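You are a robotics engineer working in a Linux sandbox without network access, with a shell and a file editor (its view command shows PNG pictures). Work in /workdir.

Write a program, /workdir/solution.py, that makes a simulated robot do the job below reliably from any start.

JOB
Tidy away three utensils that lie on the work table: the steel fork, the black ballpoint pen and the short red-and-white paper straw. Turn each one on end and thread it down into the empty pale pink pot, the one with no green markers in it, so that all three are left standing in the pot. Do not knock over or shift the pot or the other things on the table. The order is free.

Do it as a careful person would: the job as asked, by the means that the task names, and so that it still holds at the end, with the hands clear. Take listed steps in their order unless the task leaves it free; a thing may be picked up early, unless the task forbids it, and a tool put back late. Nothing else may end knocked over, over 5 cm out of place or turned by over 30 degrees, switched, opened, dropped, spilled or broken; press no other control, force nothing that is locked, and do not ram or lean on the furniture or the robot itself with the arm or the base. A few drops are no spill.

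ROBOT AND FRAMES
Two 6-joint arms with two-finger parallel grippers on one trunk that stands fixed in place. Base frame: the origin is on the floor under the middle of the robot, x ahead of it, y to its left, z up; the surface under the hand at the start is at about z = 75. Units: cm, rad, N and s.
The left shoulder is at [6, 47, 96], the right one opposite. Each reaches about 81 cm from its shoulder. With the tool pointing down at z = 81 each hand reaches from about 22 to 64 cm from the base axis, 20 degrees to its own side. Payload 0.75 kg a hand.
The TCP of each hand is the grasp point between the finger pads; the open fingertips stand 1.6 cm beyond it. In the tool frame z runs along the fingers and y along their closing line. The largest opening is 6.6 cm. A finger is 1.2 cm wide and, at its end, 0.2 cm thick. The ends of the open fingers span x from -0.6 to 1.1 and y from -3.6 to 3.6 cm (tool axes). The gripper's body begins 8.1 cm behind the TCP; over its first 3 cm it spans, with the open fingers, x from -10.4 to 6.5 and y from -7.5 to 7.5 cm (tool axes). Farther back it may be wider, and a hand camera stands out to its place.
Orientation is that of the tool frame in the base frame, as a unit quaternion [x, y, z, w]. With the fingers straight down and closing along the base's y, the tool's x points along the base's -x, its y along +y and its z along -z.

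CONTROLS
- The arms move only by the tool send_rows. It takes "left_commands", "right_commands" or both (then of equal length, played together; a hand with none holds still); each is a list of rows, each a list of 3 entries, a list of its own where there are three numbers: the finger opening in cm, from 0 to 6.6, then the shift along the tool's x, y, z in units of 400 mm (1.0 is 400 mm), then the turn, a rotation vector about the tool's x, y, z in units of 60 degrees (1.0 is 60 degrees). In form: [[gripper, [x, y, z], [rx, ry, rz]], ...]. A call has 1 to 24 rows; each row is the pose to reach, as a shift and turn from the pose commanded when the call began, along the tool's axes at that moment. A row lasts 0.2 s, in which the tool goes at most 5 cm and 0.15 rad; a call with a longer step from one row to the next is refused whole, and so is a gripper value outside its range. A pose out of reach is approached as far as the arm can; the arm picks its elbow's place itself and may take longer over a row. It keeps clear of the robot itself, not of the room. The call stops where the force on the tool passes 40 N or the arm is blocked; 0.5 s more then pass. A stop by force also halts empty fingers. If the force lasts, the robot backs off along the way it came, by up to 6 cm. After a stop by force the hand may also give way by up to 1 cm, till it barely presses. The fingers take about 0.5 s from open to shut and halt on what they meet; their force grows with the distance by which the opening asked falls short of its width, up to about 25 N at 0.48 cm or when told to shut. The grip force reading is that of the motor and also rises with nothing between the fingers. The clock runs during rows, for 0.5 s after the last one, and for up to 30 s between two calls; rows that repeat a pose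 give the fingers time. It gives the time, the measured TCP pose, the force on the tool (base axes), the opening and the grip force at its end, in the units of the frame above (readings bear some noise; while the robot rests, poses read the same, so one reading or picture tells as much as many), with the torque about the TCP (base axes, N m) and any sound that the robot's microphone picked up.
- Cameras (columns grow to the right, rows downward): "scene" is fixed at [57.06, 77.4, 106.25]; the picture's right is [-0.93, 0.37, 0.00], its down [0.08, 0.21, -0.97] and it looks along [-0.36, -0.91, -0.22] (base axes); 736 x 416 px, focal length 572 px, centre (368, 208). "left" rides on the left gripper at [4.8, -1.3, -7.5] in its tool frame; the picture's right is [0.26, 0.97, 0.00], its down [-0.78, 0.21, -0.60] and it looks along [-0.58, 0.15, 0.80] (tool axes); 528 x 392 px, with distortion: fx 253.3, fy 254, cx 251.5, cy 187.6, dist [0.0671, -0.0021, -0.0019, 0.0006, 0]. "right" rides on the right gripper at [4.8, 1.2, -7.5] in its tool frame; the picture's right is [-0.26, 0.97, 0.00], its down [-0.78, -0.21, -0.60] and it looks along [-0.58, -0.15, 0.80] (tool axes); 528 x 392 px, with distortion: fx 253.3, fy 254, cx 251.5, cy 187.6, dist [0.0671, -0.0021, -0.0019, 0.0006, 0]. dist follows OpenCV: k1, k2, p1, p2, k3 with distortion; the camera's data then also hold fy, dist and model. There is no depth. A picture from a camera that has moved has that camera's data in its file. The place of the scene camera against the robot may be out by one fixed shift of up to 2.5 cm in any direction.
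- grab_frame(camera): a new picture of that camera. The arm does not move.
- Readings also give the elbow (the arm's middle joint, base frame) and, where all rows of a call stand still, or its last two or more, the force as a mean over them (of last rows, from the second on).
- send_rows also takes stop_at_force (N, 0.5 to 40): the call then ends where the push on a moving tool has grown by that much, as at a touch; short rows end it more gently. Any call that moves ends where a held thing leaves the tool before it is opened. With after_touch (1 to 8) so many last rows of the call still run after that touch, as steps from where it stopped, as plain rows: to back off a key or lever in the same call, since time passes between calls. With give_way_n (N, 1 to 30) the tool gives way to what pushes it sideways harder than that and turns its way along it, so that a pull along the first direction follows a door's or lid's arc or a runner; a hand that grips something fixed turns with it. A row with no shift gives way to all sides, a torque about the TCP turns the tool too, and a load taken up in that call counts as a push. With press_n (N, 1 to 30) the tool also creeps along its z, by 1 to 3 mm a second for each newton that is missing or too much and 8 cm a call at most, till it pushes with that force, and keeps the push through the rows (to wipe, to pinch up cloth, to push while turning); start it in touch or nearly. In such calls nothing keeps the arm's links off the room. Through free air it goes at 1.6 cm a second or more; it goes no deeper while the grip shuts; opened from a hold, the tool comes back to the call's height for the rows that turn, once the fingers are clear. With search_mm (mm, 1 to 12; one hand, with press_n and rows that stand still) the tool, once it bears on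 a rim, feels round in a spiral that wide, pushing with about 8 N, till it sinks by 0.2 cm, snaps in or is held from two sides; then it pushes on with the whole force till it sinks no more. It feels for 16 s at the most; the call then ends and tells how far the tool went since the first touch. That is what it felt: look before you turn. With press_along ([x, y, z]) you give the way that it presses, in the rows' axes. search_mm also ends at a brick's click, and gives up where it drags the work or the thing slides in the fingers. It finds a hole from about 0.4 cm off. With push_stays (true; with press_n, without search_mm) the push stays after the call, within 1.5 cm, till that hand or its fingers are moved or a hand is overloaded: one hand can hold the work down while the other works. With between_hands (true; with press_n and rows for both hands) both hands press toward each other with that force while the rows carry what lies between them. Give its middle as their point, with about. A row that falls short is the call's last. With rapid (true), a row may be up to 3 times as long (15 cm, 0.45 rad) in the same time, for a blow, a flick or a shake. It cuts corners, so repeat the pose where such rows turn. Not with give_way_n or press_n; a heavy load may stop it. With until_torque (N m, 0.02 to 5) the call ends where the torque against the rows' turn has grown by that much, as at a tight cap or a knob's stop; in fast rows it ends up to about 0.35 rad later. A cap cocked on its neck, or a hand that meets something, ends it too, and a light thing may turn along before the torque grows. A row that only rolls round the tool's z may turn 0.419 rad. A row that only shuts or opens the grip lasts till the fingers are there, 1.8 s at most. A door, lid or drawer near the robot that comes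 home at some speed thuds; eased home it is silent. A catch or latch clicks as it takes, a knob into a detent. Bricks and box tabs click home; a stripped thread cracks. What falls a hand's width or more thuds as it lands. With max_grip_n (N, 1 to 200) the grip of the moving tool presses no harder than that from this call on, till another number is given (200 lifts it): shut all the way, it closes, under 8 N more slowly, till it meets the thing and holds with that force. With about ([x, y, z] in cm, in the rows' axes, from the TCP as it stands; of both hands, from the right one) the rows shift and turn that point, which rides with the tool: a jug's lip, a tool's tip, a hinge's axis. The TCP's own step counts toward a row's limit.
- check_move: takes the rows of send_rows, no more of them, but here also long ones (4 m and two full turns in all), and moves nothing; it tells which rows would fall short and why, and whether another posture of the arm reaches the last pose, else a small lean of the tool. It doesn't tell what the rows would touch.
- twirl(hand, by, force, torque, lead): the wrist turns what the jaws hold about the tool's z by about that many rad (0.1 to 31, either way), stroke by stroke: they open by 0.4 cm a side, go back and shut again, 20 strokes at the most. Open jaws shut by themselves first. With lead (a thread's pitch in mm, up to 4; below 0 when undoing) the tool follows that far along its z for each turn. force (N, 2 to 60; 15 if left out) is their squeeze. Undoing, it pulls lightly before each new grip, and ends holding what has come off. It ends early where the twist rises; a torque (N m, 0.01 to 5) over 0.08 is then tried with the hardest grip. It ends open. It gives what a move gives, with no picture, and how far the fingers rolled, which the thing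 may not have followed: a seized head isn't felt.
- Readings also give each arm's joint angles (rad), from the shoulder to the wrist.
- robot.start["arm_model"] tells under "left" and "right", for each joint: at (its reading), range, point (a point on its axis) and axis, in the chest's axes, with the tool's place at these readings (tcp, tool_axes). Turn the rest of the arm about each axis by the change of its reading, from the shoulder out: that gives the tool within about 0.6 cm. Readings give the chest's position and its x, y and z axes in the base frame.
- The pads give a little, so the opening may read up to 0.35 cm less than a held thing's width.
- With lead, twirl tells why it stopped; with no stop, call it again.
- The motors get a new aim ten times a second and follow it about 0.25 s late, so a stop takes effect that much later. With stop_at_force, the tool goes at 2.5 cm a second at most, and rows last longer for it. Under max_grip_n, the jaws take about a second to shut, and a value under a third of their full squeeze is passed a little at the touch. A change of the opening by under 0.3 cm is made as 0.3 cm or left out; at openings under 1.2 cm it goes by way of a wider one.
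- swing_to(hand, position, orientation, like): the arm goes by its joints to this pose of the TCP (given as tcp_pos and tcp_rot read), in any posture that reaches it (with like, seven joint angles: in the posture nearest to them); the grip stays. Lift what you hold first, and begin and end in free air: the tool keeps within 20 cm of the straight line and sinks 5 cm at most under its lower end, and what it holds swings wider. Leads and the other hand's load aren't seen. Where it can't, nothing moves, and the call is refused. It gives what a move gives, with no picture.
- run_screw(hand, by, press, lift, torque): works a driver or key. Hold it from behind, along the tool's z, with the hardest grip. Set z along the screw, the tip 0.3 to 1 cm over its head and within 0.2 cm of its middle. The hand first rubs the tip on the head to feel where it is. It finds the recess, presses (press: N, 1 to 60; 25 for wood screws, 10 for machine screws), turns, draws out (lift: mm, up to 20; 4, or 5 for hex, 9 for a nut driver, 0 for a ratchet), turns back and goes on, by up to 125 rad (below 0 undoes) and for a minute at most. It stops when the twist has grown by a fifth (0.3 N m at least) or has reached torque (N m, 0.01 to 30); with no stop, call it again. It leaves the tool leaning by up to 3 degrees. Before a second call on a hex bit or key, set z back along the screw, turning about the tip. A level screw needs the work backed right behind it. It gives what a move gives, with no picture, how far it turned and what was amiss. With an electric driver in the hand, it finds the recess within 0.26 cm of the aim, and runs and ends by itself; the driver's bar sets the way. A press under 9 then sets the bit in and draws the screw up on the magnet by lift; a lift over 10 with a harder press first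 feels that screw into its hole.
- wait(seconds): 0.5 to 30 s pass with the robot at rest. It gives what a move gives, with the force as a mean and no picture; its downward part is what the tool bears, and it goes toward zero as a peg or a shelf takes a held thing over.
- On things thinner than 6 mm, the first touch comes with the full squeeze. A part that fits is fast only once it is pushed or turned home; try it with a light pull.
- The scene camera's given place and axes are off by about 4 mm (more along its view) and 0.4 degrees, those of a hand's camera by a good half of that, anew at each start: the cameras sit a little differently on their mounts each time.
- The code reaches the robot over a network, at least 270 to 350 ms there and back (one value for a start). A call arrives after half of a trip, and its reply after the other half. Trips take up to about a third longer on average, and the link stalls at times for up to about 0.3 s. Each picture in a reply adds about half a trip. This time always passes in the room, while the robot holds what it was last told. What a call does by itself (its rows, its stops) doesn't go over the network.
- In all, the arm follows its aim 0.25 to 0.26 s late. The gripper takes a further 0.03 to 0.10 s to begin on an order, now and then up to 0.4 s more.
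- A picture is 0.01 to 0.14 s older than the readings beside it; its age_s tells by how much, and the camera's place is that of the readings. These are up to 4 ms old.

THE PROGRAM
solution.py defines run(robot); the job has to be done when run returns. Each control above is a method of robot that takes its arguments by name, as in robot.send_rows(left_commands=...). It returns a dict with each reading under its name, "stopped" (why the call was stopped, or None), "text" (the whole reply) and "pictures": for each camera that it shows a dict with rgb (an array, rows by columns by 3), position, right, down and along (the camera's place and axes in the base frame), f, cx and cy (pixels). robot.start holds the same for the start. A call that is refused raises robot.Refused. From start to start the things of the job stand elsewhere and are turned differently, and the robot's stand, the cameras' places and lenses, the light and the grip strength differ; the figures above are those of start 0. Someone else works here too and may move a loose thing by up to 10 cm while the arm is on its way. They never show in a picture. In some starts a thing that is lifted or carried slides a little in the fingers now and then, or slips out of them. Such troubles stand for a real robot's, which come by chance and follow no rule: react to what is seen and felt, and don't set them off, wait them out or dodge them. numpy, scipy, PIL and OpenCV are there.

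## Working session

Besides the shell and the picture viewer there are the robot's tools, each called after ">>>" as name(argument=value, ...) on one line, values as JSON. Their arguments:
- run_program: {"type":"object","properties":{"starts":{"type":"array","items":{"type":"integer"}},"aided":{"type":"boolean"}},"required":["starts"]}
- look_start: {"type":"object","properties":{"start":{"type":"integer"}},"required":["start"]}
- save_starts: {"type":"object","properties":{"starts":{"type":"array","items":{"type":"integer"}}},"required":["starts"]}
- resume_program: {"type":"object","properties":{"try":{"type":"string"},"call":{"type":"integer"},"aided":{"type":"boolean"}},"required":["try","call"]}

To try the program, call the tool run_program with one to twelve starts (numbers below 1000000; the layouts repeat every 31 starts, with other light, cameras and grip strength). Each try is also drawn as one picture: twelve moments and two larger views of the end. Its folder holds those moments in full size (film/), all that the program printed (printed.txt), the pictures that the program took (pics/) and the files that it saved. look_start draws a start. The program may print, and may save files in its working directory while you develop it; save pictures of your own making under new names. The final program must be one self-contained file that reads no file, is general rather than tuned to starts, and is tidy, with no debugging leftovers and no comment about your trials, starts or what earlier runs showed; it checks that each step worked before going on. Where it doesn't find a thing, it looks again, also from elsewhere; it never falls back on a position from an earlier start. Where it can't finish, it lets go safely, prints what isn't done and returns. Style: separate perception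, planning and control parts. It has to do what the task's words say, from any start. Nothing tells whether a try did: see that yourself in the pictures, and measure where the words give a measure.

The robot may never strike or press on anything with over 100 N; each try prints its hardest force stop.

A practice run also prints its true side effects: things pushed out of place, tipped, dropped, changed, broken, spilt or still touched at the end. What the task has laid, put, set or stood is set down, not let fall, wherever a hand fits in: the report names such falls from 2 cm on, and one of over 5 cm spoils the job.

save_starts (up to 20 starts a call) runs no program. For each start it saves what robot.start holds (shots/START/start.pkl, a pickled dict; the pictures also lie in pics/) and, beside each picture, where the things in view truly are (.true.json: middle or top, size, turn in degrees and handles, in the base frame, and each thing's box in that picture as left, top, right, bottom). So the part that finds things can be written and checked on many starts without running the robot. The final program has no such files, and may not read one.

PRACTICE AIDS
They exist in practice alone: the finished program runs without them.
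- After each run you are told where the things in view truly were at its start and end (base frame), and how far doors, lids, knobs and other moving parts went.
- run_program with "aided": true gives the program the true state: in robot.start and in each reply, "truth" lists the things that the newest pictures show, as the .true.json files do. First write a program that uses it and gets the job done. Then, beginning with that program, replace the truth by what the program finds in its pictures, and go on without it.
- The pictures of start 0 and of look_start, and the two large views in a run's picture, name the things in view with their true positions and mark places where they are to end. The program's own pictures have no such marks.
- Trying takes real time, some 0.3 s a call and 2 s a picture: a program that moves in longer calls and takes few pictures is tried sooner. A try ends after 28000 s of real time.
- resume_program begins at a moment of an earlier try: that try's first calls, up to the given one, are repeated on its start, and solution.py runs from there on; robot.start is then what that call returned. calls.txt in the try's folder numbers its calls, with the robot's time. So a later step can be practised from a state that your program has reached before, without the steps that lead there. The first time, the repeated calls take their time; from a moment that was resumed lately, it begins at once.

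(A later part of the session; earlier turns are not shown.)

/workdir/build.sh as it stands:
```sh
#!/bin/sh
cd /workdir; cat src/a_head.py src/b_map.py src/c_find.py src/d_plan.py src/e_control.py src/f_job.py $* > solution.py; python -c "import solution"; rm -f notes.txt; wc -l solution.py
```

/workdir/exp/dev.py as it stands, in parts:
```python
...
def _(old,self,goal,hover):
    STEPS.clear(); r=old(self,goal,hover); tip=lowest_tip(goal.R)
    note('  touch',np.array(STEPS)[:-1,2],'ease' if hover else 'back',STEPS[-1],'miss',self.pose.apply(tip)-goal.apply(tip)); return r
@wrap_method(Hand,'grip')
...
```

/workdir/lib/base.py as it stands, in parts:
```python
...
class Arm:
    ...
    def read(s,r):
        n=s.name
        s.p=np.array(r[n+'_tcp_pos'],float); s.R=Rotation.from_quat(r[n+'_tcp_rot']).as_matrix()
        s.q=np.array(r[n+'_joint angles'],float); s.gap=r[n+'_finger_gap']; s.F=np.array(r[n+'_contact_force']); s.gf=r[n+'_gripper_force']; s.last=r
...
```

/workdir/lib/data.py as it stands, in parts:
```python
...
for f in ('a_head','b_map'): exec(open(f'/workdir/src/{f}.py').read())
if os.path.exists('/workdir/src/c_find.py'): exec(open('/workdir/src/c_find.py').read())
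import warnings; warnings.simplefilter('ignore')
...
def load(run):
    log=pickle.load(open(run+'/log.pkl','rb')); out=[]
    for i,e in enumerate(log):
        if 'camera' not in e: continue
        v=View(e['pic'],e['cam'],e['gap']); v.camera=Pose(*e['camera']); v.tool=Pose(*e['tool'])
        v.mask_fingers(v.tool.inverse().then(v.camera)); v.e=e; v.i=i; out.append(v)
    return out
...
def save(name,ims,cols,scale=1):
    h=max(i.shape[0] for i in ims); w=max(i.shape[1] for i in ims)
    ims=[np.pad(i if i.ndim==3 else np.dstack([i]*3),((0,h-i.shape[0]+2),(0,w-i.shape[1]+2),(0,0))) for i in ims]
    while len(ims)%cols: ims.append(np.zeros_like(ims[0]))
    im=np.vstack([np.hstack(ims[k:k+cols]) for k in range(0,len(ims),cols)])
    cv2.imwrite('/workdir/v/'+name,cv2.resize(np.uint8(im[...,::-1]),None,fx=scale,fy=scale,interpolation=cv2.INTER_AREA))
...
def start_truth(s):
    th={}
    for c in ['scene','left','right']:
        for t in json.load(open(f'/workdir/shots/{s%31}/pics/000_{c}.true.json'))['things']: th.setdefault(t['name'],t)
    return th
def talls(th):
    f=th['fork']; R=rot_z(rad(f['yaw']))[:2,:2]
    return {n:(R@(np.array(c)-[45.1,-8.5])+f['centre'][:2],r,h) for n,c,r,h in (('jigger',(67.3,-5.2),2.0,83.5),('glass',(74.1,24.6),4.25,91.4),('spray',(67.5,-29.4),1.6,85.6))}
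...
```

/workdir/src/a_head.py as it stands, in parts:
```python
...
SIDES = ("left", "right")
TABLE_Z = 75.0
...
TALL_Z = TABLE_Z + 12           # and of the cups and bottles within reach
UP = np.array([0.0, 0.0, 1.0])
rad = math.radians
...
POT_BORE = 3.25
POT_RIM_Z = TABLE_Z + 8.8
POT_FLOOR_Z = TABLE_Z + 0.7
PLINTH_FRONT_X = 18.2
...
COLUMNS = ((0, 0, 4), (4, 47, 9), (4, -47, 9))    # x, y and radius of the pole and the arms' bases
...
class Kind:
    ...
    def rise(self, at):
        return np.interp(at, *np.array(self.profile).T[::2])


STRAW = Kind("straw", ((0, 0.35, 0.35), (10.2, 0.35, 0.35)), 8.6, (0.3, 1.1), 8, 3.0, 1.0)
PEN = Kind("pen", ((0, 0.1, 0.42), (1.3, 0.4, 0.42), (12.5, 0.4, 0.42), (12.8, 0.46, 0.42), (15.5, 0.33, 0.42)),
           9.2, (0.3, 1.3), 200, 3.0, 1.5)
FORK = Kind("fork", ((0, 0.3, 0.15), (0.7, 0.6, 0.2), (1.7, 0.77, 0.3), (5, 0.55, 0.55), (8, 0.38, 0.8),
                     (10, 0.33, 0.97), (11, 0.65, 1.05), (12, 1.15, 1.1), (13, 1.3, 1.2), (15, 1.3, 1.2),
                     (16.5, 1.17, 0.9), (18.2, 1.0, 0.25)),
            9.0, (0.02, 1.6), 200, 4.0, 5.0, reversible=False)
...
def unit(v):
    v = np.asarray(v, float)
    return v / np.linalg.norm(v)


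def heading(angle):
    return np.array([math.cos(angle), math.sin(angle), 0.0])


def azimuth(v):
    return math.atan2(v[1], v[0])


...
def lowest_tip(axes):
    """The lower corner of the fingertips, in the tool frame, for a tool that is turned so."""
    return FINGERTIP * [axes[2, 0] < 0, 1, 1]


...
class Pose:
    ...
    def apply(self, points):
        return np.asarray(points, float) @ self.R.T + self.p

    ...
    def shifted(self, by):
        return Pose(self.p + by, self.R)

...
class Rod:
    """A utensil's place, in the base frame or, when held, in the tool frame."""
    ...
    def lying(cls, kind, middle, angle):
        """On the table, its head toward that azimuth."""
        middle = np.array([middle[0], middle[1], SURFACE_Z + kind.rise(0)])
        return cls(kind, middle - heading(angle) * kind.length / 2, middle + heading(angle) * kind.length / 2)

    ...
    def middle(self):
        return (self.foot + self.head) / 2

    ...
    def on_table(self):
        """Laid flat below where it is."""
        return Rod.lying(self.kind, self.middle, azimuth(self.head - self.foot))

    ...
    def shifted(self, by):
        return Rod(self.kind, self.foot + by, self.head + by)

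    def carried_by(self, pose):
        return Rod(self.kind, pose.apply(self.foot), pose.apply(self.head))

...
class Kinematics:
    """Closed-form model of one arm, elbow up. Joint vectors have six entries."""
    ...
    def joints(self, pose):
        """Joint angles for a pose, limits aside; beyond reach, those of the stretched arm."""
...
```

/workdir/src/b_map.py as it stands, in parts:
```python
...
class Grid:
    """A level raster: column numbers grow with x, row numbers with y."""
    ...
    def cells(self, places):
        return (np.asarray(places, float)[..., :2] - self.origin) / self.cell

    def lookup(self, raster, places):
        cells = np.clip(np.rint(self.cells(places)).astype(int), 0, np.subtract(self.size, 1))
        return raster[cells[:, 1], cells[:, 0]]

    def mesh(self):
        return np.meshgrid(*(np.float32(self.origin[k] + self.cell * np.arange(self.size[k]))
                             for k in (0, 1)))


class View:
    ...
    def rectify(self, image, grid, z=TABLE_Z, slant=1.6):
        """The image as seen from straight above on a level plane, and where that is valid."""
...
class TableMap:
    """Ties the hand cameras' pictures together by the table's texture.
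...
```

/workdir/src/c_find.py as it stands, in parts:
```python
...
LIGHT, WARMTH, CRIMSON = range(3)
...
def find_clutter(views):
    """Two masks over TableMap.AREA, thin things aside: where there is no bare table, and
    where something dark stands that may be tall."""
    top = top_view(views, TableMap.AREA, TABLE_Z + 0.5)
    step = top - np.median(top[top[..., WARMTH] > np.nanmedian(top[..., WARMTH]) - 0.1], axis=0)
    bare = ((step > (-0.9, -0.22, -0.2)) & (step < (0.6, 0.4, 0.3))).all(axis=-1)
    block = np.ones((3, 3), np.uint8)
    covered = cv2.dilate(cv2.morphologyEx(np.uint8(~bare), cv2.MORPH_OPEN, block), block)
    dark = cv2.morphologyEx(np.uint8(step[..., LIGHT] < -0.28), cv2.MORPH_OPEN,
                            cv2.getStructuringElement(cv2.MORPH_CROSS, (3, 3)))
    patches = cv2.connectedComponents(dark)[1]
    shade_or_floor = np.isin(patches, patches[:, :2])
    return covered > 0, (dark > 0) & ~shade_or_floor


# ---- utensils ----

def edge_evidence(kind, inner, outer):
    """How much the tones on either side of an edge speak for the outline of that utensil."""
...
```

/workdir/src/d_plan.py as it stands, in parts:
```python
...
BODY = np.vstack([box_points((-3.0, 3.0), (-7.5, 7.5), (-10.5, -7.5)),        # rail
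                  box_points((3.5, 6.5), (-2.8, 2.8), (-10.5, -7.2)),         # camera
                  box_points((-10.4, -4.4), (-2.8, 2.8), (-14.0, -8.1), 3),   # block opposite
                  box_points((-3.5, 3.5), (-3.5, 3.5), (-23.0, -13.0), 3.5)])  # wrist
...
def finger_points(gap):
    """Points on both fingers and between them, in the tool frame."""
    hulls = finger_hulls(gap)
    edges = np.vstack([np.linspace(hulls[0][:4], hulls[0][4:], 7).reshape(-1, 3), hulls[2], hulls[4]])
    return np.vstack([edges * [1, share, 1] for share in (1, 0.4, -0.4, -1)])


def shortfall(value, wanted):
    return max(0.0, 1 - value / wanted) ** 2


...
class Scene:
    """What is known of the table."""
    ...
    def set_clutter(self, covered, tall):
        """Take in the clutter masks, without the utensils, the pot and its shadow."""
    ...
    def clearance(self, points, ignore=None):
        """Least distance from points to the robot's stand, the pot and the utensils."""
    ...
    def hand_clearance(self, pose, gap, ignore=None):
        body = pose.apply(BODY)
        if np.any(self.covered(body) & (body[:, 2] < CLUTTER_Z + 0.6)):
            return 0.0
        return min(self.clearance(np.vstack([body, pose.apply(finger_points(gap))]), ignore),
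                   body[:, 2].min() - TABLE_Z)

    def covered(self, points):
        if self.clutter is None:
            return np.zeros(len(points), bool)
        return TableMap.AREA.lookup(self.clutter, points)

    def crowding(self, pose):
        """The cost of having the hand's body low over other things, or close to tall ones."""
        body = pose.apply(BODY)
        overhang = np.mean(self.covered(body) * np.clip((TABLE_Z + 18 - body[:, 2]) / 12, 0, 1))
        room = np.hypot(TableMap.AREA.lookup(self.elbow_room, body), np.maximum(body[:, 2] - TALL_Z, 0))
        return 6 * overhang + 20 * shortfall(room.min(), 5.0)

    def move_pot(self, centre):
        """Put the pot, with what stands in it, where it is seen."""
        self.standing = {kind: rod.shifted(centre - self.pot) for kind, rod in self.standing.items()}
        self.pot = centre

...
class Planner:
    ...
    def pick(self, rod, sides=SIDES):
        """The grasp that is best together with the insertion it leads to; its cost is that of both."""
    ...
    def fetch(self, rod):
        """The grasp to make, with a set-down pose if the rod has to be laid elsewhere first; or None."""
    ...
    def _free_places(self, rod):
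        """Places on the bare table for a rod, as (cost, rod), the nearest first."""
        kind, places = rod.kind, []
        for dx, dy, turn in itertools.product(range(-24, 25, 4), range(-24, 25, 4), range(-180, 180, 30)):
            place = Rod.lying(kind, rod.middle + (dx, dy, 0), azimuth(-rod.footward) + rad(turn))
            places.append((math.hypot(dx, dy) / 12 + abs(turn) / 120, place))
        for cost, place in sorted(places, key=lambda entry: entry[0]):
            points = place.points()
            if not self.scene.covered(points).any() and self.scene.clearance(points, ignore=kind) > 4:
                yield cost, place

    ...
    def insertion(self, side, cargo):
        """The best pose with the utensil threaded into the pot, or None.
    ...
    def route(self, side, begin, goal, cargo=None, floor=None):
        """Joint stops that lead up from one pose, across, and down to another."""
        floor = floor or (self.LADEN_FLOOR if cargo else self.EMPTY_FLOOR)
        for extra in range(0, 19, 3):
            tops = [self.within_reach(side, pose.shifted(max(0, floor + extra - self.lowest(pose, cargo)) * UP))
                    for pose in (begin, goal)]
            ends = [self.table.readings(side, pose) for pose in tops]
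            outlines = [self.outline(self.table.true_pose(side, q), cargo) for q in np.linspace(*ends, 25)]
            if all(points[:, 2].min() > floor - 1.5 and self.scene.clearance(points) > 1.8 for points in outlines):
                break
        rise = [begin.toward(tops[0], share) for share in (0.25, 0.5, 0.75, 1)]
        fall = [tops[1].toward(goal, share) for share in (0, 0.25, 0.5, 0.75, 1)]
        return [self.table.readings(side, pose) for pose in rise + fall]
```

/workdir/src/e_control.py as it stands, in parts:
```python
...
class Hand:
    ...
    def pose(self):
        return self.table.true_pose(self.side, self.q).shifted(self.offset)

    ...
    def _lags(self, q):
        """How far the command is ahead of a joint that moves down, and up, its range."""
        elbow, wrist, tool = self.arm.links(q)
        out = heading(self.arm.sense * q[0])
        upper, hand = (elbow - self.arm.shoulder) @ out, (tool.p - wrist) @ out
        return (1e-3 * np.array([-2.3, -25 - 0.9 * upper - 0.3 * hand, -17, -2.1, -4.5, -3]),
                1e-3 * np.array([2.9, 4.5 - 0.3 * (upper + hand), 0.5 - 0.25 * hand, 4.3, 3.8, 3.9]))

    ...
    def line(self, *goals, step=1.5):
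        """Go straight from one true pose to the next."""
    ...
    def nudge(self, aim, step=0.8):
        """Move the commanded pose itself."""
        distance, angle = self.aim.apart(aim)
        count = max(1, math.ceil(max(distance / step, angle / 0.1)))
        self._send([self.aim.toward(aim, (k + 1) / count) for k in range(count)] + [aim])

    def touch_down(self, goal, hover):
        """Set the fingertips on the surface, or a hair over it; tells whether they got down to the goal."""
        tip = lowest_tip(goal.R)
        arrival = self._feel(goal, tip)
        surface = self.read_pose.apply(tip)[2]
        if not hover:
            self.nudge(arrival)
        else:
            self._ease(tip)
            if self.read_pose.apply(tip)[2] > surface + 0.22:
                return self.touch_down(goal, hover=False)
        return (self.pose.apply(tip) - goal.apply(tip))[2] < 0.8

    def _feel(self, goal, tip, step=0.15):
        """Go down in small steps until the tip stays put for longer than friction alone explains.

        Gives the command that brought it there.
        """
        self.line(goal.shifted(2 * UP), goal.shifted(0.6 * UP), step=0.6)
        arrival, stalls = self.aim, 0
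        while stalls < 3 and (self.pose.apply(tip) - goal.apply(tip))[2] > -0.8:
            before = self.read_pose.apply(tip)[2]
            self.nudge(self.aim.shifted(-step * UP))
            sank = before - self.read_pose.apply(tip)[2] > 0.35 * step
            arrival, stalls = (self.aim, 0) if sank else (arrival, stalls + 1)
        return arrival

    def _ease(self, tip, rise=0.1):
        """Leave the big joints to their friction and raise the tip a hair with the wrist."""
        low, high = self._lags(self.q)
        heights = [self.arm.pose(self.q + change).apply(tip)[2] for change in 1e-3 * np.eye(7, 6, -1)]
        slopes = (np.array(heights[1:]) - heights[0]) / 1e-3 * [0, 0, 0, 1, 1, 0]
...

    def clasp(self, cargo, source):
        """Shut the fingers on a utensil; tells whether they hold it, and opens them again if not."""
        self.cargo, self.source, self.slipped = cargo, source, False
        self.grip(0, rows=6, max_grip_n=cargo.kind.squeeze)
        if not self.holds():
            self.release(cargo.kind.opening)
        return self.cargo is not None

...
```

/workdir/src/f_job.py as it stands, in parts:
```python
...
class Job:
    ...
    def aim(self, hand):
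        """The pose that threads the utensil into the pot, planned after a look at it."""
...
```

```bash
cd /workdir; grep -v " pot \| standing" runs/015_start79/notes.txt | sed -n '18,90p' | cut -c1-170
```

```text
 85    carry gap 0.65 true-pred(tool) [-0.2  -0.39 -0.12] tilt 1 pred 0 foot z 78.0 pred 78.3
 87    carry gap 0.65 true-pred(tool) [ 0.24 -0.22  0.01] tilt 50 pred 50 foot z 87.3 pred 87.5
 87   insert turn -0 lean 49
 90    carry gap 0.65 true-pred(tool) [ 0.3  -0.14  0.11] tilt 74 pred 74 foot z 76.6 pred 76.6
 99   lying fork [0.83 0.51 0.38] [ 25.7  -38.04] [25.9, -37.9, 75.8]
 99 grasp fork right lean 20 cost 22.5
104   presence 0.85
115   touch [-0.16 -0.08 -0.15 -0.17 -0.09 -0.13 -0.01 -0.01 -0.05] ease [0.05 0.28 0.2 ] miss [ 0.1   0.33 -0.17]
116   closed 0.86
118    carry gap 0.86 true-pred(tool) [ 0.03 -0.3   0.06] tilt 1 pred 5 foot z 77.9 pred 78.1
118 lay [ 30.01 -63.2   76.89]
121 send_rows STOPPED stopped in row 6 (right hand): the force on the tool passed its limit at 40 N (the readings are from after the stop); the commanded pose is now the 
123 lay [ 26.55 -38.89  76.89]
135   touch [-0.17 -0.25 -0.15 -0.14 -0.05 -0.04 -0.01] ease [-0.03  0.37  0.12] miss [-0.08  0.55 -0.03]
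136    carry gap 0.86 true-pred(tool) [ 0.02 -0.36  0.04] tilt 0 pred 5 foot z 75.1 pred 75.1
141   lying fork [0.82 0.45 0.38] [ 25.77 -37.51] [26.0, -37.4, 75.8]
141 grasp fork right lean -20 cost 23.1
144   presence 0.89
156   touch [-0.02 -0.06 -0.16 -0.17 -0.14 -0.1  -0.09 -0.   -0.01 -0.01] back [-0.02 -0.01 -0.  ] miss [ 0.06  0.03 -0.32]
157 send_rows STOPPED stopped in row 1 (right hand): the force on the tool passed its limit at 40 N (the readings are from after the stop); the commanded pose is now the 
158 send_rows STOPPED stopped in row 5 (right hand): the held thing left the tool; the commanded pose is now the measured one
159    carry gap 0.0 true-pred(tool) [-1.63 -0.25  4.41] tilt 0 pred 4 foot z 75.0 pred 79.9
164   lying fork [0.83 0.51 0.47] [ 26.1  -37.73] [26.3, -37.6, 75.8]
164 grasp fork right lean -10 cost 22.9
168   presence 0.86
180   touch [-0.2  -0.21 -0.11 -0.17 -0.15 -0.08 -0.15 -0.01 -0.   -0.01] back [-0.01 -0.02 -0.  ] miss [-0.09  0.02 -0.36]
181 send_rows STOPPED stopped in row 1 (right hand): the force on the tool passed its limit at 48 N (the readings are from after the stop); the commanded pose is now the 
183 lay [ 27.32 -38.95  76.68]
195   touch [-0.21 -0.06 -0.19 -0.09 -0.17 -0.16 -0.02 -0.03 -0.  ] back [0. 0. 0.] miss [ 0.04  0.15 -0.34]
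196    carry gap 0.86 true-pred(tool) [-0.05  0.08 -0.06] tilt 0 pred 5 foot z 75.0 pred 74.9
200   lying fork [0.81 0.57 0.41] [ 26.07 -37.6 ] [26.3, -37.6, 75.8]
200 grasp fork right lean -10 cost 22.4
203   presence 0.85
214   touch [-0.18 -0.2  -0.15 -0.14 -0.18 -0.12 -0.01 -0.01 -0.01] back [-0.03 -0.02  0.01] miss [ 0.03  0.09 -0.34]
215 send_rows STOPPED stopped in row 1 (right hand): the force on the tool passed its limit at 40 N (the readings are from after the stop); the commanded pose is now the 
217 lay [ 27.27 -38.85  76.68]
230   touch [-0.14 -0.16 -0.18 -0.15 -0.16 -0.09 -0.01  0.   -0.01] back [-0.01  0.    0.01] miss [ 0.04  0.02 -0.34]
231    carry gap 0.86 true-pred(tool) [-0.16  0.1  -0.08] tilt 0 pred 5 foot z 75.0 pred 74.9
235   lying fork [0.83 0.5  0.44] [ 26.02 -37.73] [26.3, -37.7, 75.8]
235 grasp fork right lean -20 cost 22.4
238   presence 0.81
249   touch [-0.23 -0.08 -0.15 -0.15 -0.19 -0.12  0.   -0.01  0.  ] back [-0.01  0.    0.  ] miss [-0.1  -0.   -0.36]
250   closed 0.73
252    carry gap 0.73 true-pred(tool) [ 0.    0.07 -0.08] tilt 1 pred 5 foot z 78.1 pred 78.1
252 lay [ 30.16 -62.36  76.6 ]
260   touch [-0.02 -0.03 -0.02] back [-0.04  0.05  0.02] miss [ 0.42 -0.17  1.07]
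261    carry gap 0.73 true-pred(tool) [ 0.13 -0.01 -0.12] tilt 1 pred 4 foot z 76.3 pred 76.4
265   lying fork [0.91 0.61 0.59] [ 30.23 -61.76] [30.4, -62.0, 75.7]
265 grasp fork right lean 35 cost 6.4
269   presence 0.73
281   touch [-0.15 -0.21 -0.06 -0.2  -0.05 -0.17 -0.13 -0.02 -0.03 -0.01] back [-0.08  0.04  0.01] miss [ 0.73  0.18 -0.26]
282   closed 0.73
284    carry gap 0.73 true-pred(tool) [-0.16  0.02  0.11] tilt 4 pred 4 foot z 77.4 pred 78.1
287    carry gap 0.73 true-pred(tool) [ 0.15 -0.26  0.32] tilt 57 pred 65 foot z 91.0 pred 91.0
287   insert turn -0 lean 40
290    carry gap 0.73 true-pred(tool) [ 0.23 -0.16  0.45] tilt 72 pred 80 foot z 76.6 pred 76.7
```

View /workdir/runs/015_start79/film.png

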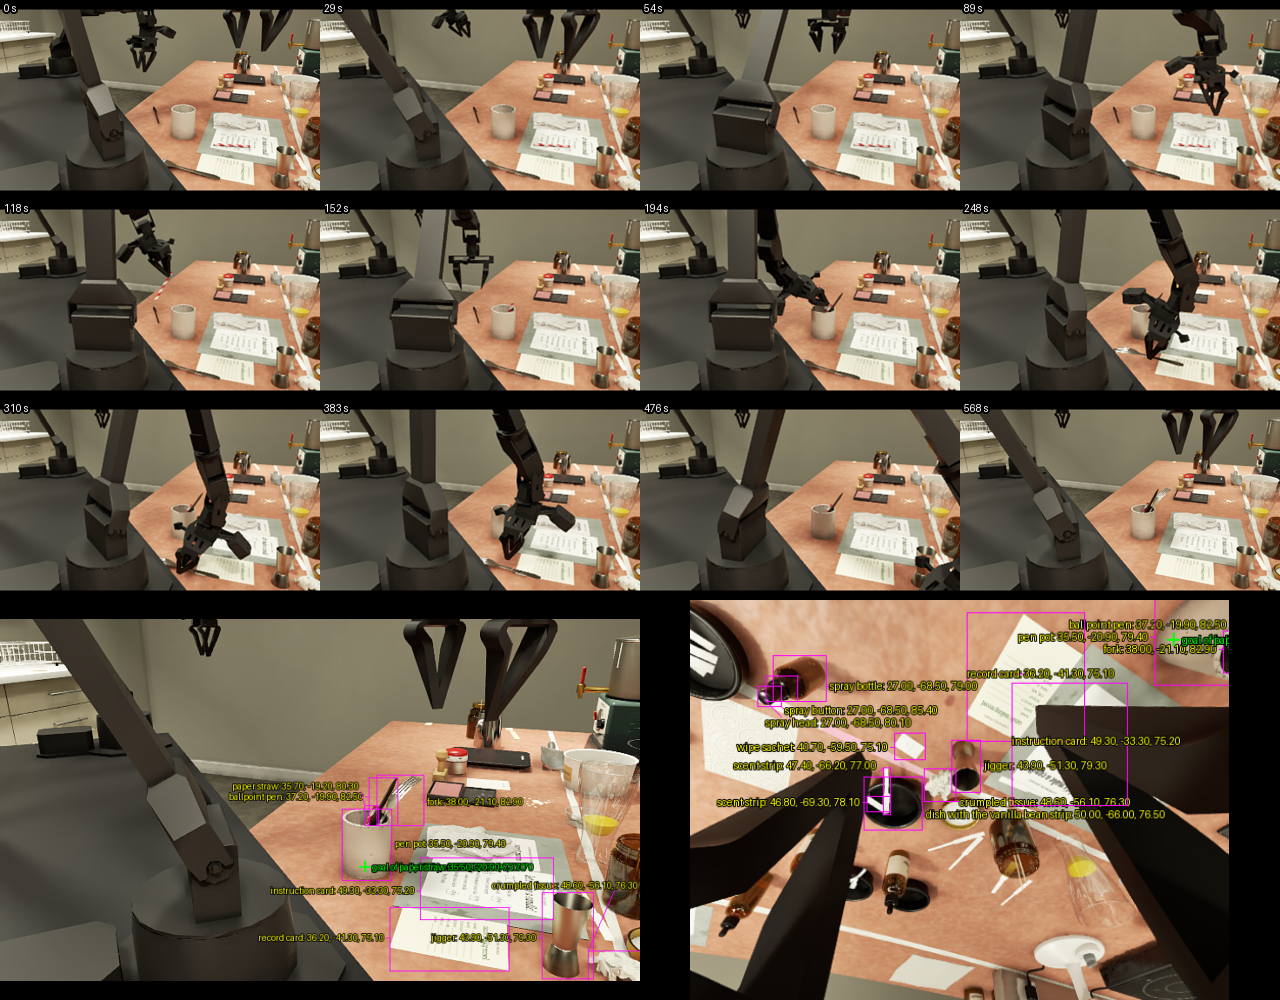

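```bash
cd /workdir; cat > lib/t22.py <<'E'
exec(open('/workdir/lib/data.py').read())
ims=[]
for run in sys.argv[1:]:
    V=[v for v in load('/workdir/runs/'+run)][:14]
    cov,tall=find_clutter(V)
    g=Grid((PLINTH_FRONT_X,-80),(100,80),0.25); L=[]
    for v in V:
        f,ok=v.rectify(np.float32(v.rgb),g,TABLE_Z+0.5); L.append(np.where(ok[...,None],f,np.nan))
    ims.append(np.uint8(np.nan_to_num(np.nanmedian(L,axis=0))))
    im=np.dstack([cov*90]*3).astype(np.uint8); im[tall]=(200,0,0)
    th=start_truth(int(run.split('start')[1]))
    for n,(p,r,h) in talls(th).items():
        c=np.int32(TableMap.AREA.cells(p)); cv2.circle(im,tuple(c),int(r),(0,255,0),1)
    ims.append(cv2.resize(im,None,fx=4,fy=4,interpolation=cv2.INTER_NEAREST))
save('a.png',ims,4,1)
E
python lib/t22.py 015_start79 014_start72; python - <<'E'
exec(open('/workdir/lib/data.py').read())
for s in range(31):
    th=start_truth(s); print(s,[ (np.array(th[n]['centre'][:2]).round().astype(int).tolist(),int(th[n]['yaw'])) for n in ('fork','pen pot')],end='; ')
E
```

```text
0 [([45, -8], 0), ([28, 10], 129)]; 1 [([45, -4], 0), ([34, 10], 180)]; 2 [([45, -8], 0), ([27, 16], 3)]; 3 [([45, -4], 0), ([38, 4], 90)]; 4 [([45, -8], 0), ([28, 1], 109)]; 5 [([45, -4], 0), ([38, 14], 69)]; 6 [([45, -18], 0), ([25, -4], -131)]; 7 [([45, -4], 0), ([36, 19], -18)]; 8 [([45, -14], 0), ([24, 3], 100)]; 9 [([45, -8], 0), ([29, 3], 96)]; 10 [([26, -38], -45), ([23, -23], -6)]; 11 [([50, -4], 0), ([34, 10], 172)]; 12 [([45, -14], 0), ([32, 6], -48)]; 13 [([45, -4], 0), ([28, 7], 100)]; 14 [([50, -4], 0), ([27, 12], -4)]; 15 [([45, -4], 0), ([34, 19], 14)]; 16 [([50, -8], 0), ([42, 3], -28)]; 17 [([26, -38], -45), ([36, -21], -166)]; 18 [([45, -14], 0), ([31, 12], 89)]; 19 [([45, -8], 0), ([26, 8], 51)]; 20 [([50, -4], 0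), ([45, 12], -7)]; 21 [([45, -8], 0), ([28, 7], -180)]; 22 [([45, -8], 0), ([37, 11], -112)]; 23 [([45, -8], 0), ([28, 2], 122)]; 24 [([45, -14], 0), ([28, -5], -61)]; 25 [([45, -14], 0), ([33, -2], 28)]; 26 [([45, -8], 0), ([23, 15], -75)]; 27 [([45, -8], 0), ([35, 15], -155)]; 28 [([45, -8], 0), ([27, 18], 56)]; 29 [([45, -8], 0), ([38, 5], 178)]; 30 [([33, -31], -45), ([37, -3], -19)]; 
```

View /workdir/v/a.png

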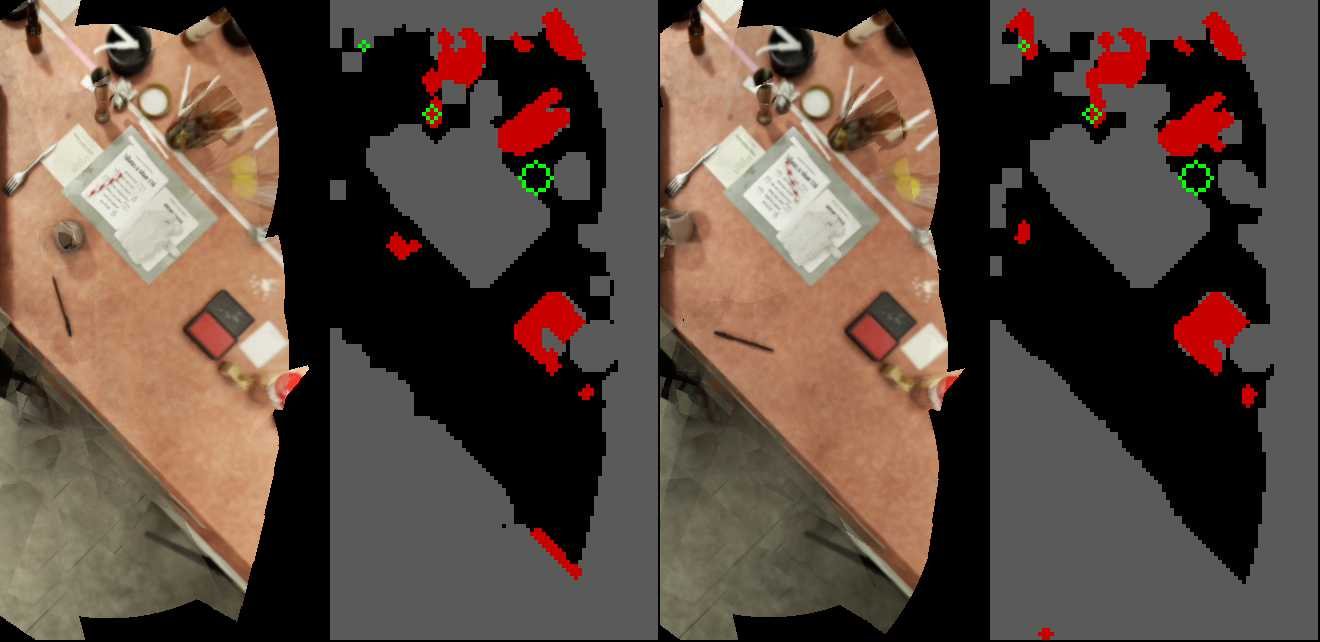

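```bash
cd /workdir; cat > solution.py <<'E'
def run(robot):
    def show(tag,r): print(tag,r['right_contact_force'],r['right_torque'],r['right_tcp_pos'],r['right_finger_gap'],r['right_joint angles'],r.get('stopped'))
    show('start',robot.start)
    show('wait',robot.wait(seconds=1))
    for g in (3.0,2.0,1.5,1.2,0):
        show(g,robot.send_rows(right_commands=[[g,[0,0,0],[0,0,0]]]*3))
E
```

```text
(no output)
```

>>> resume_program(try="015_start79", call=180)

```text
start 79: the program ran to its end; ended at 364 s after 6 calls; force stops 2, the hardest at 40 N; side effects: spray button was pressed out of turn; fork is still touched; picture: runs/016_start79/film.png
truly, at the start (base frame, cm): fork middle [25.9, -37.9, 75.8], turned -45.0 degrees; pot top [35.5, -20.9, 75.7], turned -166.0 degrees; ballpoint pen middle [33.9, -3.5, 75.4], turned -107.0 degrees; paper straw middle [44.4, -33.8, 75.6], turned -32.0 degrees; pen pot middle [35.5, -20.9, 79.4], turned -166.0 degrees; jigger middle [43.9, -51.3, 79.3], turned -135.0 degrees; record card middle [36.2, -41.3, 75.1], turned -133.0 degrees; spray button middle [26.9, -68.5, 85.4], slid to -0.0 (shut 0.0, open 0.4); spray head middle [26.9, -68.5, 80.1], turned -95.0 degrees; crumpled tissue middle [48.6, -56.1, 76.3]; wipe sachet middle [40.7, -59.5, 75.1], turned 127.0 degrees; instruction card middle [49.3, -33.3, 75.2], turned -135.0 degrees; scent strip middle [54.7, -41.8, 75.2], turned 50.0 degrees; used glove middle [55.8, -20.7, 76.4]; scent menu middle [50.2, -33.3, 75.1], turned -136.0 degrees; spray bottle middle [26.9, -68.5, 79.0], turned -95.0 degrees
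truly, at the end (base frame, cm): fork middle [26.2, -37.7, 75.8], turned -46.0 degrees; pot top [35.5, -20.9, 75.7], turned -166.0 degrees; ballpoint pen middle [37.1, -21.4, 82.3], turned -9.0 degrees; paper straw middle [36.1, -20.3, 80.2], turned -2.0 degrees; record card middle [36.2, -41.3, 75.1], turned -133.0 degrees; pen pot middle [35.5, -20.9, 79.4], turned -166.0 degrees; jigger middle [43.9, -51.3, 79.3], turned -135.0 degrees; instruction card middle [49.3, -33.3, 75.2], turned -135.0 degrees; scent menu middle [50.3, -33.2, 75.1], turned -136.0 degrees; scent strip middle [54.7, -41.8, 75.2], turned 50.0 degrees; crumpled tissue middle [48.6, -56.1, 76.3]; metal sheet middle [53.5, -29.0, 75.0], turned -134.0 degrees; scent strip middle [57.2, -45.6, 75.0], turned 53.0 degrees; jar lid middle [56.7, -54.9, 75.6], turned -135.0 degrees; used glove middle [55.8, -20.7, 76.4]; scent menu middle [57.8, -22.8, 75.1], turned -133.0 degrees
truly, parts that move: spray button slides from 0 (shut) to 4 (open) mm: -0 at the start, -0 to 4 on the way, -0 at the end
start [-2.2, -4.0, 18.1] [-0.45, 0.04, -0.01] [27.53, -38.85, 76.66] 4.05 [0.215, 0.232, 0.0, 2.505, 0.349, 0.522, 0.71] None
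wait [-3.9, -3.2, 16.3] [-0.31, 0.13, -0.03] [27.52, -38.84, 76.67] 4.05 [0.215, 0.232, 0.0, 2.505, 0.349, 0.522, 0.712] None
3.0 [-3.2, -3.1, 16.0] [-0.17, -0.04, 0.11] [27.45, -38.89, 76.67] 3.21 [0.213, 0.232, 0.0, 2.505, 0.346, 0.525, 0.714] None
2.0 [-1.6, -4.7, 17.7] [0.01, 0.38, 0.02] [27.47, -38.86, 76.67] 2.16 [0.216, 0.232, 0.0, 2.505, 0.342, 0.524, 0.719] None
1.5 [-6.9, -0.8, 12.9] [-0.11, -0.36, 0.0] [27.49, -38.84, 76.67] 1.62 [0.216, 0.232, 0.0, 2.505, 0.344, 0.524, 0.719] None
1.2 [-5.9, -3.3, 13.1] [-0.08, -0.34, -0.04] [27.5, -38.83, 76.65] 1.35 [0.216, 0.232, 0.0, 2.503, 0.344, 0.524, 0.719] None
0 [-6.6, -1.4, 12.6] [-0.05, -0.28, -0.08] [27.52, -38.81, 76.66] 0.86 [0.216, 0.232, 0.0, 2.503, 0.344, 0.524, 0.719] None
```

```bash
cd /workdir; cat > solution.py <<'E'
def run(robot):
    def show(tag,r): print(tag,r['right_contact_force'],r['right_torque'],r['right_tcp_pos'],r['right_finger_gap'],(r.get('stopped') or '')[:70])
    def g(x,n=3,dz=0,**k): show((x,dz),robot.send_rows(right_commands=[[x,[0,0,dz/40],[0,0,0]]]*n,**k))
    for k in range(3):
        g(1.6); g(0,5,max_grip_n=200); g(4.0,4)
    for k in range(2):
        g(0,6,max_grip_n=200); g(4.0,4)
E
```

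```text
(no output)
```

>>> resume_program(try="015_start79", call=180)

```text
start 79: the program ran to its end; ended at 378 s after 13 calls; force stops 1, the hardest at 40 N; side effects: spray button was pressed out of turn; picture: runs/017_start79/film.png
truly, at the start (base frame, cm): fork middle [25.9, -37.9, 75.8], turned -45.0 degrees; pot top [35.5, -20.9, 75.7], turned -166.0 degrees; ballpoint pen middle [33.9, -3.5, 75.4], turned -107.0 degrees; paper straw middle [44.4, -33.8, 75.6], turned -32.0 degrees; pen pot middle [35.5, -20.9, 79.4], turned -166.0 degrees; jigger middle [43.9, -51.3, 79.3], turned -135.0 degrees; record card middle [36.2, -41.3, 75.1], turned -133.0 degrees; spray button middle [26.9, -68.5, 85.4], slid to -0.0 (shut 0.0, open 0.4); spray head middle [26.9, -68.5, 80.1], turned -95.0 degrees; crumpled tissue middle [48.6, -56.1, 76.3]; wipe sachet middle [40.7, -59.5, 75.1], turned 127.0 degrees; instruction card middle [49.3, -33.3, 75.2], turned -135.0 degrees; scent strip middle [54.7, -41.8, 75.2], turned 50.0 degrees; used glove middle [55.8, -20.7, 76.4]; scent menu middle [50.2, -33.3, 75.1], turned -136.0 degrees; spray bottle middle [26.9, -68.5, 79.0], turned -95.0 degrees
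truly, at the end (base frame, cm): fork middle [26.1, -37.8, 75.8], turned -47.0 degrees; pot top [35.5, -20.9, 75.7], turned -166.0 degrees; ballpoint pen middle [37.1, -21.4, 82.3], turned -9.0 degrees; paper straw middle [36.1, -20.3, 80.2], turned -2.0 degrees; record card middle [36.2, -41.3, 75.1], turned -133.0 degrees; pen pot middle [35.5, -20.9, 79.4], turned -166.0 degrees; jigger middle [43.9, -51.3, 79.3], turned -135.0 degrees; instruction card middle [49.3, -33.3, 75.2], turned -135.0 degrees; scent menu middle [50.3, -33.2, 75.1], turned -136.0 degrees; scent strip middle [54.7, -41.8, 75.2], turned 50.0 degrees; crumpled tissue middle [48.6, -56.1, 76.3]; metal sheet middle [53.5, -29.0, 75.0], turned -134.0 degrees; scent strip middle [57.2, -45.6, 75.0], turned 53.0 degrees; jar lid middle [56.7, -54.9, 75.6], turned -135.0 degrees; used glove middle [55.8, -20.7, 76.4]; scent menu middle [57.8, -22.8, 75.1], turned -133.0 degrees
truly, parts that move: spray button slides from 0 (shut) to 4 (open) mm: -0 at the start, -0 to -0 on the way, -0 at the end
(1.6, 0) [1.1, 3.5, 0.2] [-0.02, -0.07, 0.03] [27.55, -38.82, 76.69] 3.46 stopped in row 1 (right hand): the force on the tool passed its limit 
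(0, 0) [0.6, 0.4, 2.3] [-0.05, 0.19, 0.11] [27.44, -38.91, 76.68] 0.86 
(4.0, 0) [1.1, -0.2, 3.4] [-0.04, 0.25, 0.08] [27.44, -38.89, 76.68] 3.97 
(1.6, 0) [-1.7, 1.3, 2.3] [-0.04, 0.17, 0.08] [27.41, -38.91, 76.68] 1.57 
(0, 0) [-1.3, -0.9, 1.8] [-0.05, 0.13, 0.1] [27.41, -38.92, 76.69] 0.86 
(4.0, 0) [1.2, 0.2, 1.4] [-0.01, 0.2, 0.06] [27.43, -38.93, 76.69] 3.97 
(1.6, 0) [1.7, 0.1, 2.2] [-0.01, 0.2, 0.06] [27.42, -38.9, 76.69] 1.57 
(0, 0) [-2.1, 1.0, 1.4] [-0.05, 0.02, 0.05] [27.44, -38.9, 76.69] 0.86 
(4.0, 0) [1.6, 0.9, 1.3] [-0.01, 0.2, 0.07] [27.44, -38.88, 76.69] 3.97 
(0, 0) [0.5, 0.0, 1.0] [-0.05, 0.1, 0.14] [27.46, -38.92, 76.69] 0.86 
(4.0, 0) [1.2, -0.1, 2.2] [-0.04, 0.16, 0.06] [27.46, -38.9, 76.69] 3.97 
(0, 0) [2.4, -0.2, 1.6] [-0.03, 0.19, 0.08] [27.41, -38.93, 76.68] 0.86 
(4.0, 0) [-3.7, -6.2, 9.4] [0.03, -0.19, -0.11] [27.21, -39.15, 76.67] 3.81
```

```bash
cd /workdir; cat > lib/ed.py <<'E'
def sub(p,old,new):
    p='/workdir/'+p; s=open(p).read(); assert s.count(old)==1,(p,old,s.count(old)); open(p,'w').write(s.replace(old,new))
def between(p,a,b,new):
    p='/workdir/'+p; s=open(p).read(); i=s.index(a); j=s.index(b,i); open(p,'w').write(s[:i]+new+s[j:])
E
python - <<'E'
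exec(open('/workdir/lib/ed.py').read())
between('src/c_find.py','    dark = cv2.morphologyEx(','\n\n# ---- utensils','''    cross = cv2.getStructuringElement(cv2.MORPH_CROSS, (3, 3))
    dark, black = (cv2.morphologyEx(np.uint8(step[..., LIGHT] < level), cv2.MORPH_OPEN, cross)
                   for level in (-0.28, -0.8))
    patches = cv2.connectedComponents(dark)[1]
    shade_or_floor = np.isin(patches, patches[:, :2])
    off_plinth = TableMap.AREA.mesh()[0] > PLINTH_FRONT_X + 5
    return covered > 0, np.where(shade_or_floor, (black > 0) & off_plinth, dark > 0)
''')
between('src/e_control.py','    def touch_down(','    def clasp(','''    def touch_down(self, goal, hover):
        """Rest the fingertips on the surface, or a hair over it; tells whether they got down to the goal."""
        tip = lowest_tip(goal.R)
        self._feel(goal, tip)
        surface = self.read_pose.apply(tip)[2]
        self._ease(tip, 0.1 * hover)
        if hover and self.read_pose.apply(tip)[2] > surface + 0.22:
            return self.touch_down(goal, hover=False)
        return (self.pose.apply(tip) - goal.apply(tip))[2] < 0.8

    def _feel(self, goal, tip, step=0.15):
        """Go down in small steps until the tip stays put for longer than friction alone explains."""
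        self.line(goal.shifted(2 * UP), goal.shifted(0.6 * UP), step=0.6)
        stalls = 0
        while stalls < 3 and (self.pose.apply(tip) - goal.apply(tip))[2] > -0.8:
            before = self.read_pose.apply(tip)[2]
            self.nudge(self.aim.shifted(-step * UP))
            stalls = 0 if before - self.read_pose.apply(tip)[2] > 0.35 * step else stalls + 1

    def _ease(self, tip, rise):
        """Stop pressing, by leaving the joints to their friction, and raise the tip with the wrist."""
        low, high = self._lags(self.q)
        lead = np.clip(self.arm.joints(self.aim) - self.q, low, high)
        lead[1:3] = (low + high)[1:3] / 2
        heights = [self.arm.pose(self.q + change).apply(tip)[2] for change in 1e-3 * np.eye(7, 6, -1)]
        slopes = (np.array(heights[1:]) - heights[0]) / 1e-3 * [0, 0, 0, 1, 1, 0]
        turn = rise * slopes / max(slopes @ slopes, 25.0)
        lead = np.where(np.abs(turn) > 0.001, np.where(turn > 0, high, low), lead)
        self.nudge(self.arm.pose(self.q + turn + lead), step=3.0)

''')
d='src/d_plan.py'
between(d,'    def crowding(','    def move_pot(','''    def room(self, points):
        """Least distance from points to whatever may be tall."""
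        if self.elbow_room is None:
            return math.inf
        return np.hypot(TableMap.AREA.lookup(self.elbow_room, points), np.maximum(points[:, 2] - TALL_Z, 0)).min()

    def crowding(self, pose):
        """The cost of having the hand's body low over other things, or close to tall ones."""
        body = pose.apply(BODY)
        overhang = np.mean(self.covered(body) * np.clip((TABLE_Z + 18 - body[:, 2]) / 12, 0, 1))
        return 6 * overhang + 20 * shortfall(self.room(body), 5.0)

''')
sub(d,'''        """Places on the bare table for a rod, as (cost, rod), the nearest first."""''','''        """Places on the bare table between the arms for a rod, as (cost, rod), the nearest first."""''')
sub(d,'''            if not self.scene.covered(points).any() and self.scene.clearance(points, ignore=kind) > 4:
''','''            if (np.abs(points[:, 1]).max() < COLUMNS[1][1] and not self.scene.covered(points).any()
                    and self.scene.clearance(points, ignore=kind) > 4 and self.scene.room(points) > 8):
''')
sub(d,"itertools.product(range(-24, 25, 4), range(-24, 25, 4), range(-180, 180, 30))","itertools.product(range(-24, 25, 4), range(-36, 37, 4), range(-180, 180, 30))")
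sub(d,'''            if all(points[:, 2].min() > floor - 1.5 and self.scene.clearance(points) > 1.8 for points in outlines):
''','''            if all(points[:, 2].min() > floor - 1.5 and min(self.scene.clearance(points), self.scene.room(points)) > 1.8
                   for points in outlines):
''')
sub('exp/dev.py',"STEPS[-1],'miss',self.pose.apply(tip)-goal.apply(tip))","STEPS[-1],'F',SPY[0].last[self.side+'_contact_force'],'miss',self.pose.apply(tip)-goal.apply(tip))")
E
./build.sh exp/dev.py
cat > lib/plan2.py <<'E'
exec(open('/workdir/lib/data.py').read()); exec(open('/workdir/src/d_plan.py').read())
NAMES={'paper straw':STRAW,'ballpoint pen':PEN,'fork':FORK}
def rod_of(t,k):
    c=np.array(t['centre'],float); u=heading(rad(t['yaw'])); c[2]=t['foot_top_z'][0]+k.rise(0)
    return Rod(k,c+u*k.length/2,c-u*k.length/2)
def tall(th,pose):
    pts=pose.apply(np.vstack([BODY,finger_points(4.0)])); d=(99,'')
    for n,(p,r,h) in talls(th).items(): d=min(d,(np.hypot(np.maximum(np.hypot(*(pts[:,:2]-p).T)-r,0),np.maximum(pts[:,2]-h,0)).min(),n[:2]))
    return d
ims=[]
for run in sys.argv[1:]:
    s=int(run.split('start')[1]); run='/workdir/runs/'+run
    st=pickle.load(open(run+'/start.pkl','rb')); th=start_truth(s); V=load(run)[:14]
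    arms={x:Kinematics(st,x) for x in SIDES}; table=TableMap(st,arms)
    sc=Scene(np.r_[th['pen pot']['centre'][:2],POT_RIM_Z],{k:rod_of(th[n],k) for n,k in NAMES.items()}); P=Planner(table,sc); cov,tl=find_clutter(V); sc.set_clutter(cov,tl); out='%2d'%(s%31)
    im=np.dstack([cov*90]*3).astype(np.uint8); im[sc.elbow_room==0]=(200,0,0); ims.append(cv2.resize(im,None,fx=2,fy=2,interpolation=cv2.INTER_NEAREST))
    for k in (STRAW,PEN,FORK):
        t=time.time(); g,down=P.fetch(sc.lying[k])
        if down:
            new=g.cargo.carried_by(down).on_table(); out+=' | SHIFT %s %.1f to %s az%.0f cl%.1f T%.0f%s %.0fs'%(g.side[0],g.cost,new.middle[:2].round(),math.degrees(azimuth(new.footward)),sc.hand_clearance(g.pose,k.opening,k),*tall(th,down),time.time()-t); sc.lying[k]=new; g=P.pick(new)
        rod=sc.lying.pop(k); i=P.insertion(g.side,g.cargo); h=azimuth(i.pose.R[:,2])
        out+=' | %s a%2.0f c%4.1f T%2.0f%s'%(g.side[0],math.degrees(math.asin(-g.pose.R[2,0])),g.cost,*min(tall(th,g.pose),tall(th,i.pose)))
        foot=sc.pot-(POT_BORE-k.radius)*heading(h); foot[2]=POT_FLOOR_Z+0.3; rim=sc.pot+(POT_BORE-k.radius)*heading(h)
        sc.standing[k]=Rod(k,foot,foot+k.length*unit(rim-foot))
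    print(out)
save('a.png',ims,10)
E
python lib/plan2.py $(cd runs; ls -d 014_* 015_*)
```

```text
1745 solution.py
 0 | l a40 c 2.3 T15ji | l a40 c 2.2 T28gl | r a35 c 8.2 T17ji
 1 | l a35 c 3.7 T13ji | l a35 c 2.5 T28gl | l a40 c 7.6 T19ji
 2 | l a35 c 3.5 T14gl | l a40 c 2.4 T23gl | r a30 c10.4 T16ji
 3 | l a25 c 4.5 T13ji | l a30 c 6.0 T26ji | SHIFT r 25.0 to [ 45. -16.] az0 cl1.8 T10sp 0s | r a35 c 6.4 T18sp
 5 | l a15 c10.0 T13gl | l a35 c 3.9 T28ji | l a40 c 7.3 T19ji
 6 | l a35 c 2.8 T17gl | l a40 c 5.1 T26gl | r a40 c 7.0 T19ji
 7 | l a30 c 4.1 T 5gl | l a40 c 4.2 T32ji | l a40 c 8.4 T19ji
 8 | r a35 c 7.4 T 7ji | l a30 c 5.8 T29gl | r a40 c11.1 T19ji
 9 | l a35 c 4.2 T 7gl | l a35 c 2.8 T29gl | r a35 c 6.9 T17ji
10 | r a35 c 4.9 T 6gl | SHIFT l 10.6 to [43.  5.] az77 cl8.3 T36gl 1s | r a40 c 2.3 T30gl | SHIFT r 18.1 to [ 34. -10.] az-45 cl3.4 T27gl 1s | r a35 c 6.2 T31ji
11 | l a30 c 4.1 T10gl | l a40 c 3.1 T35gl | r a35 c 8.4 T17ji
12 | l a30 c 4.3 T11gl | l a35 c 2.5 T26gl | r a35 c 7.9 T17ji
13 | l a40 c 2.2 T16ji | l a35 c 2.8 T28gl | r a35 c 6.5 T17ji
14 | l a35 c 4.5 T 8gl | l a40 c 2.5 T33gl | r a35 c 8.6 T17ji
15 | l a30 c 4.9 T10ji | l a35 c 2.5 T23gl | l a40 c 8.5 T19ji
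16 | l a35 c 4.1 T12gl | l a35 c 2.3 T27ji | r a40 c16.0 T19ji
17 | r a30 c 4.6 T 6ji | r a25 c 6.3 T25ji | SHIFT r 18.7 to [38. -6.] az-15 cl3.0 T25gl 1s | r a40 c 5.9 T26ji
18 | l a35 c 4.2 T11gl | l a40 c 2.4 T25gl | r a35 c 9.1 T17ji
19 | l a35 c 3.5 T14gl | l a35 c 5.4 T25gl | r a35 c 7.4 T17ji
20 | l a20 c14.6 T13ji | l a35 c 2.9 T26ji | l a40 c10.2 T18ji
21 | l a35 c 4.9 T10gl | l a35 c 2.3 T19gl | r a35 c 6.9 T17ji
```

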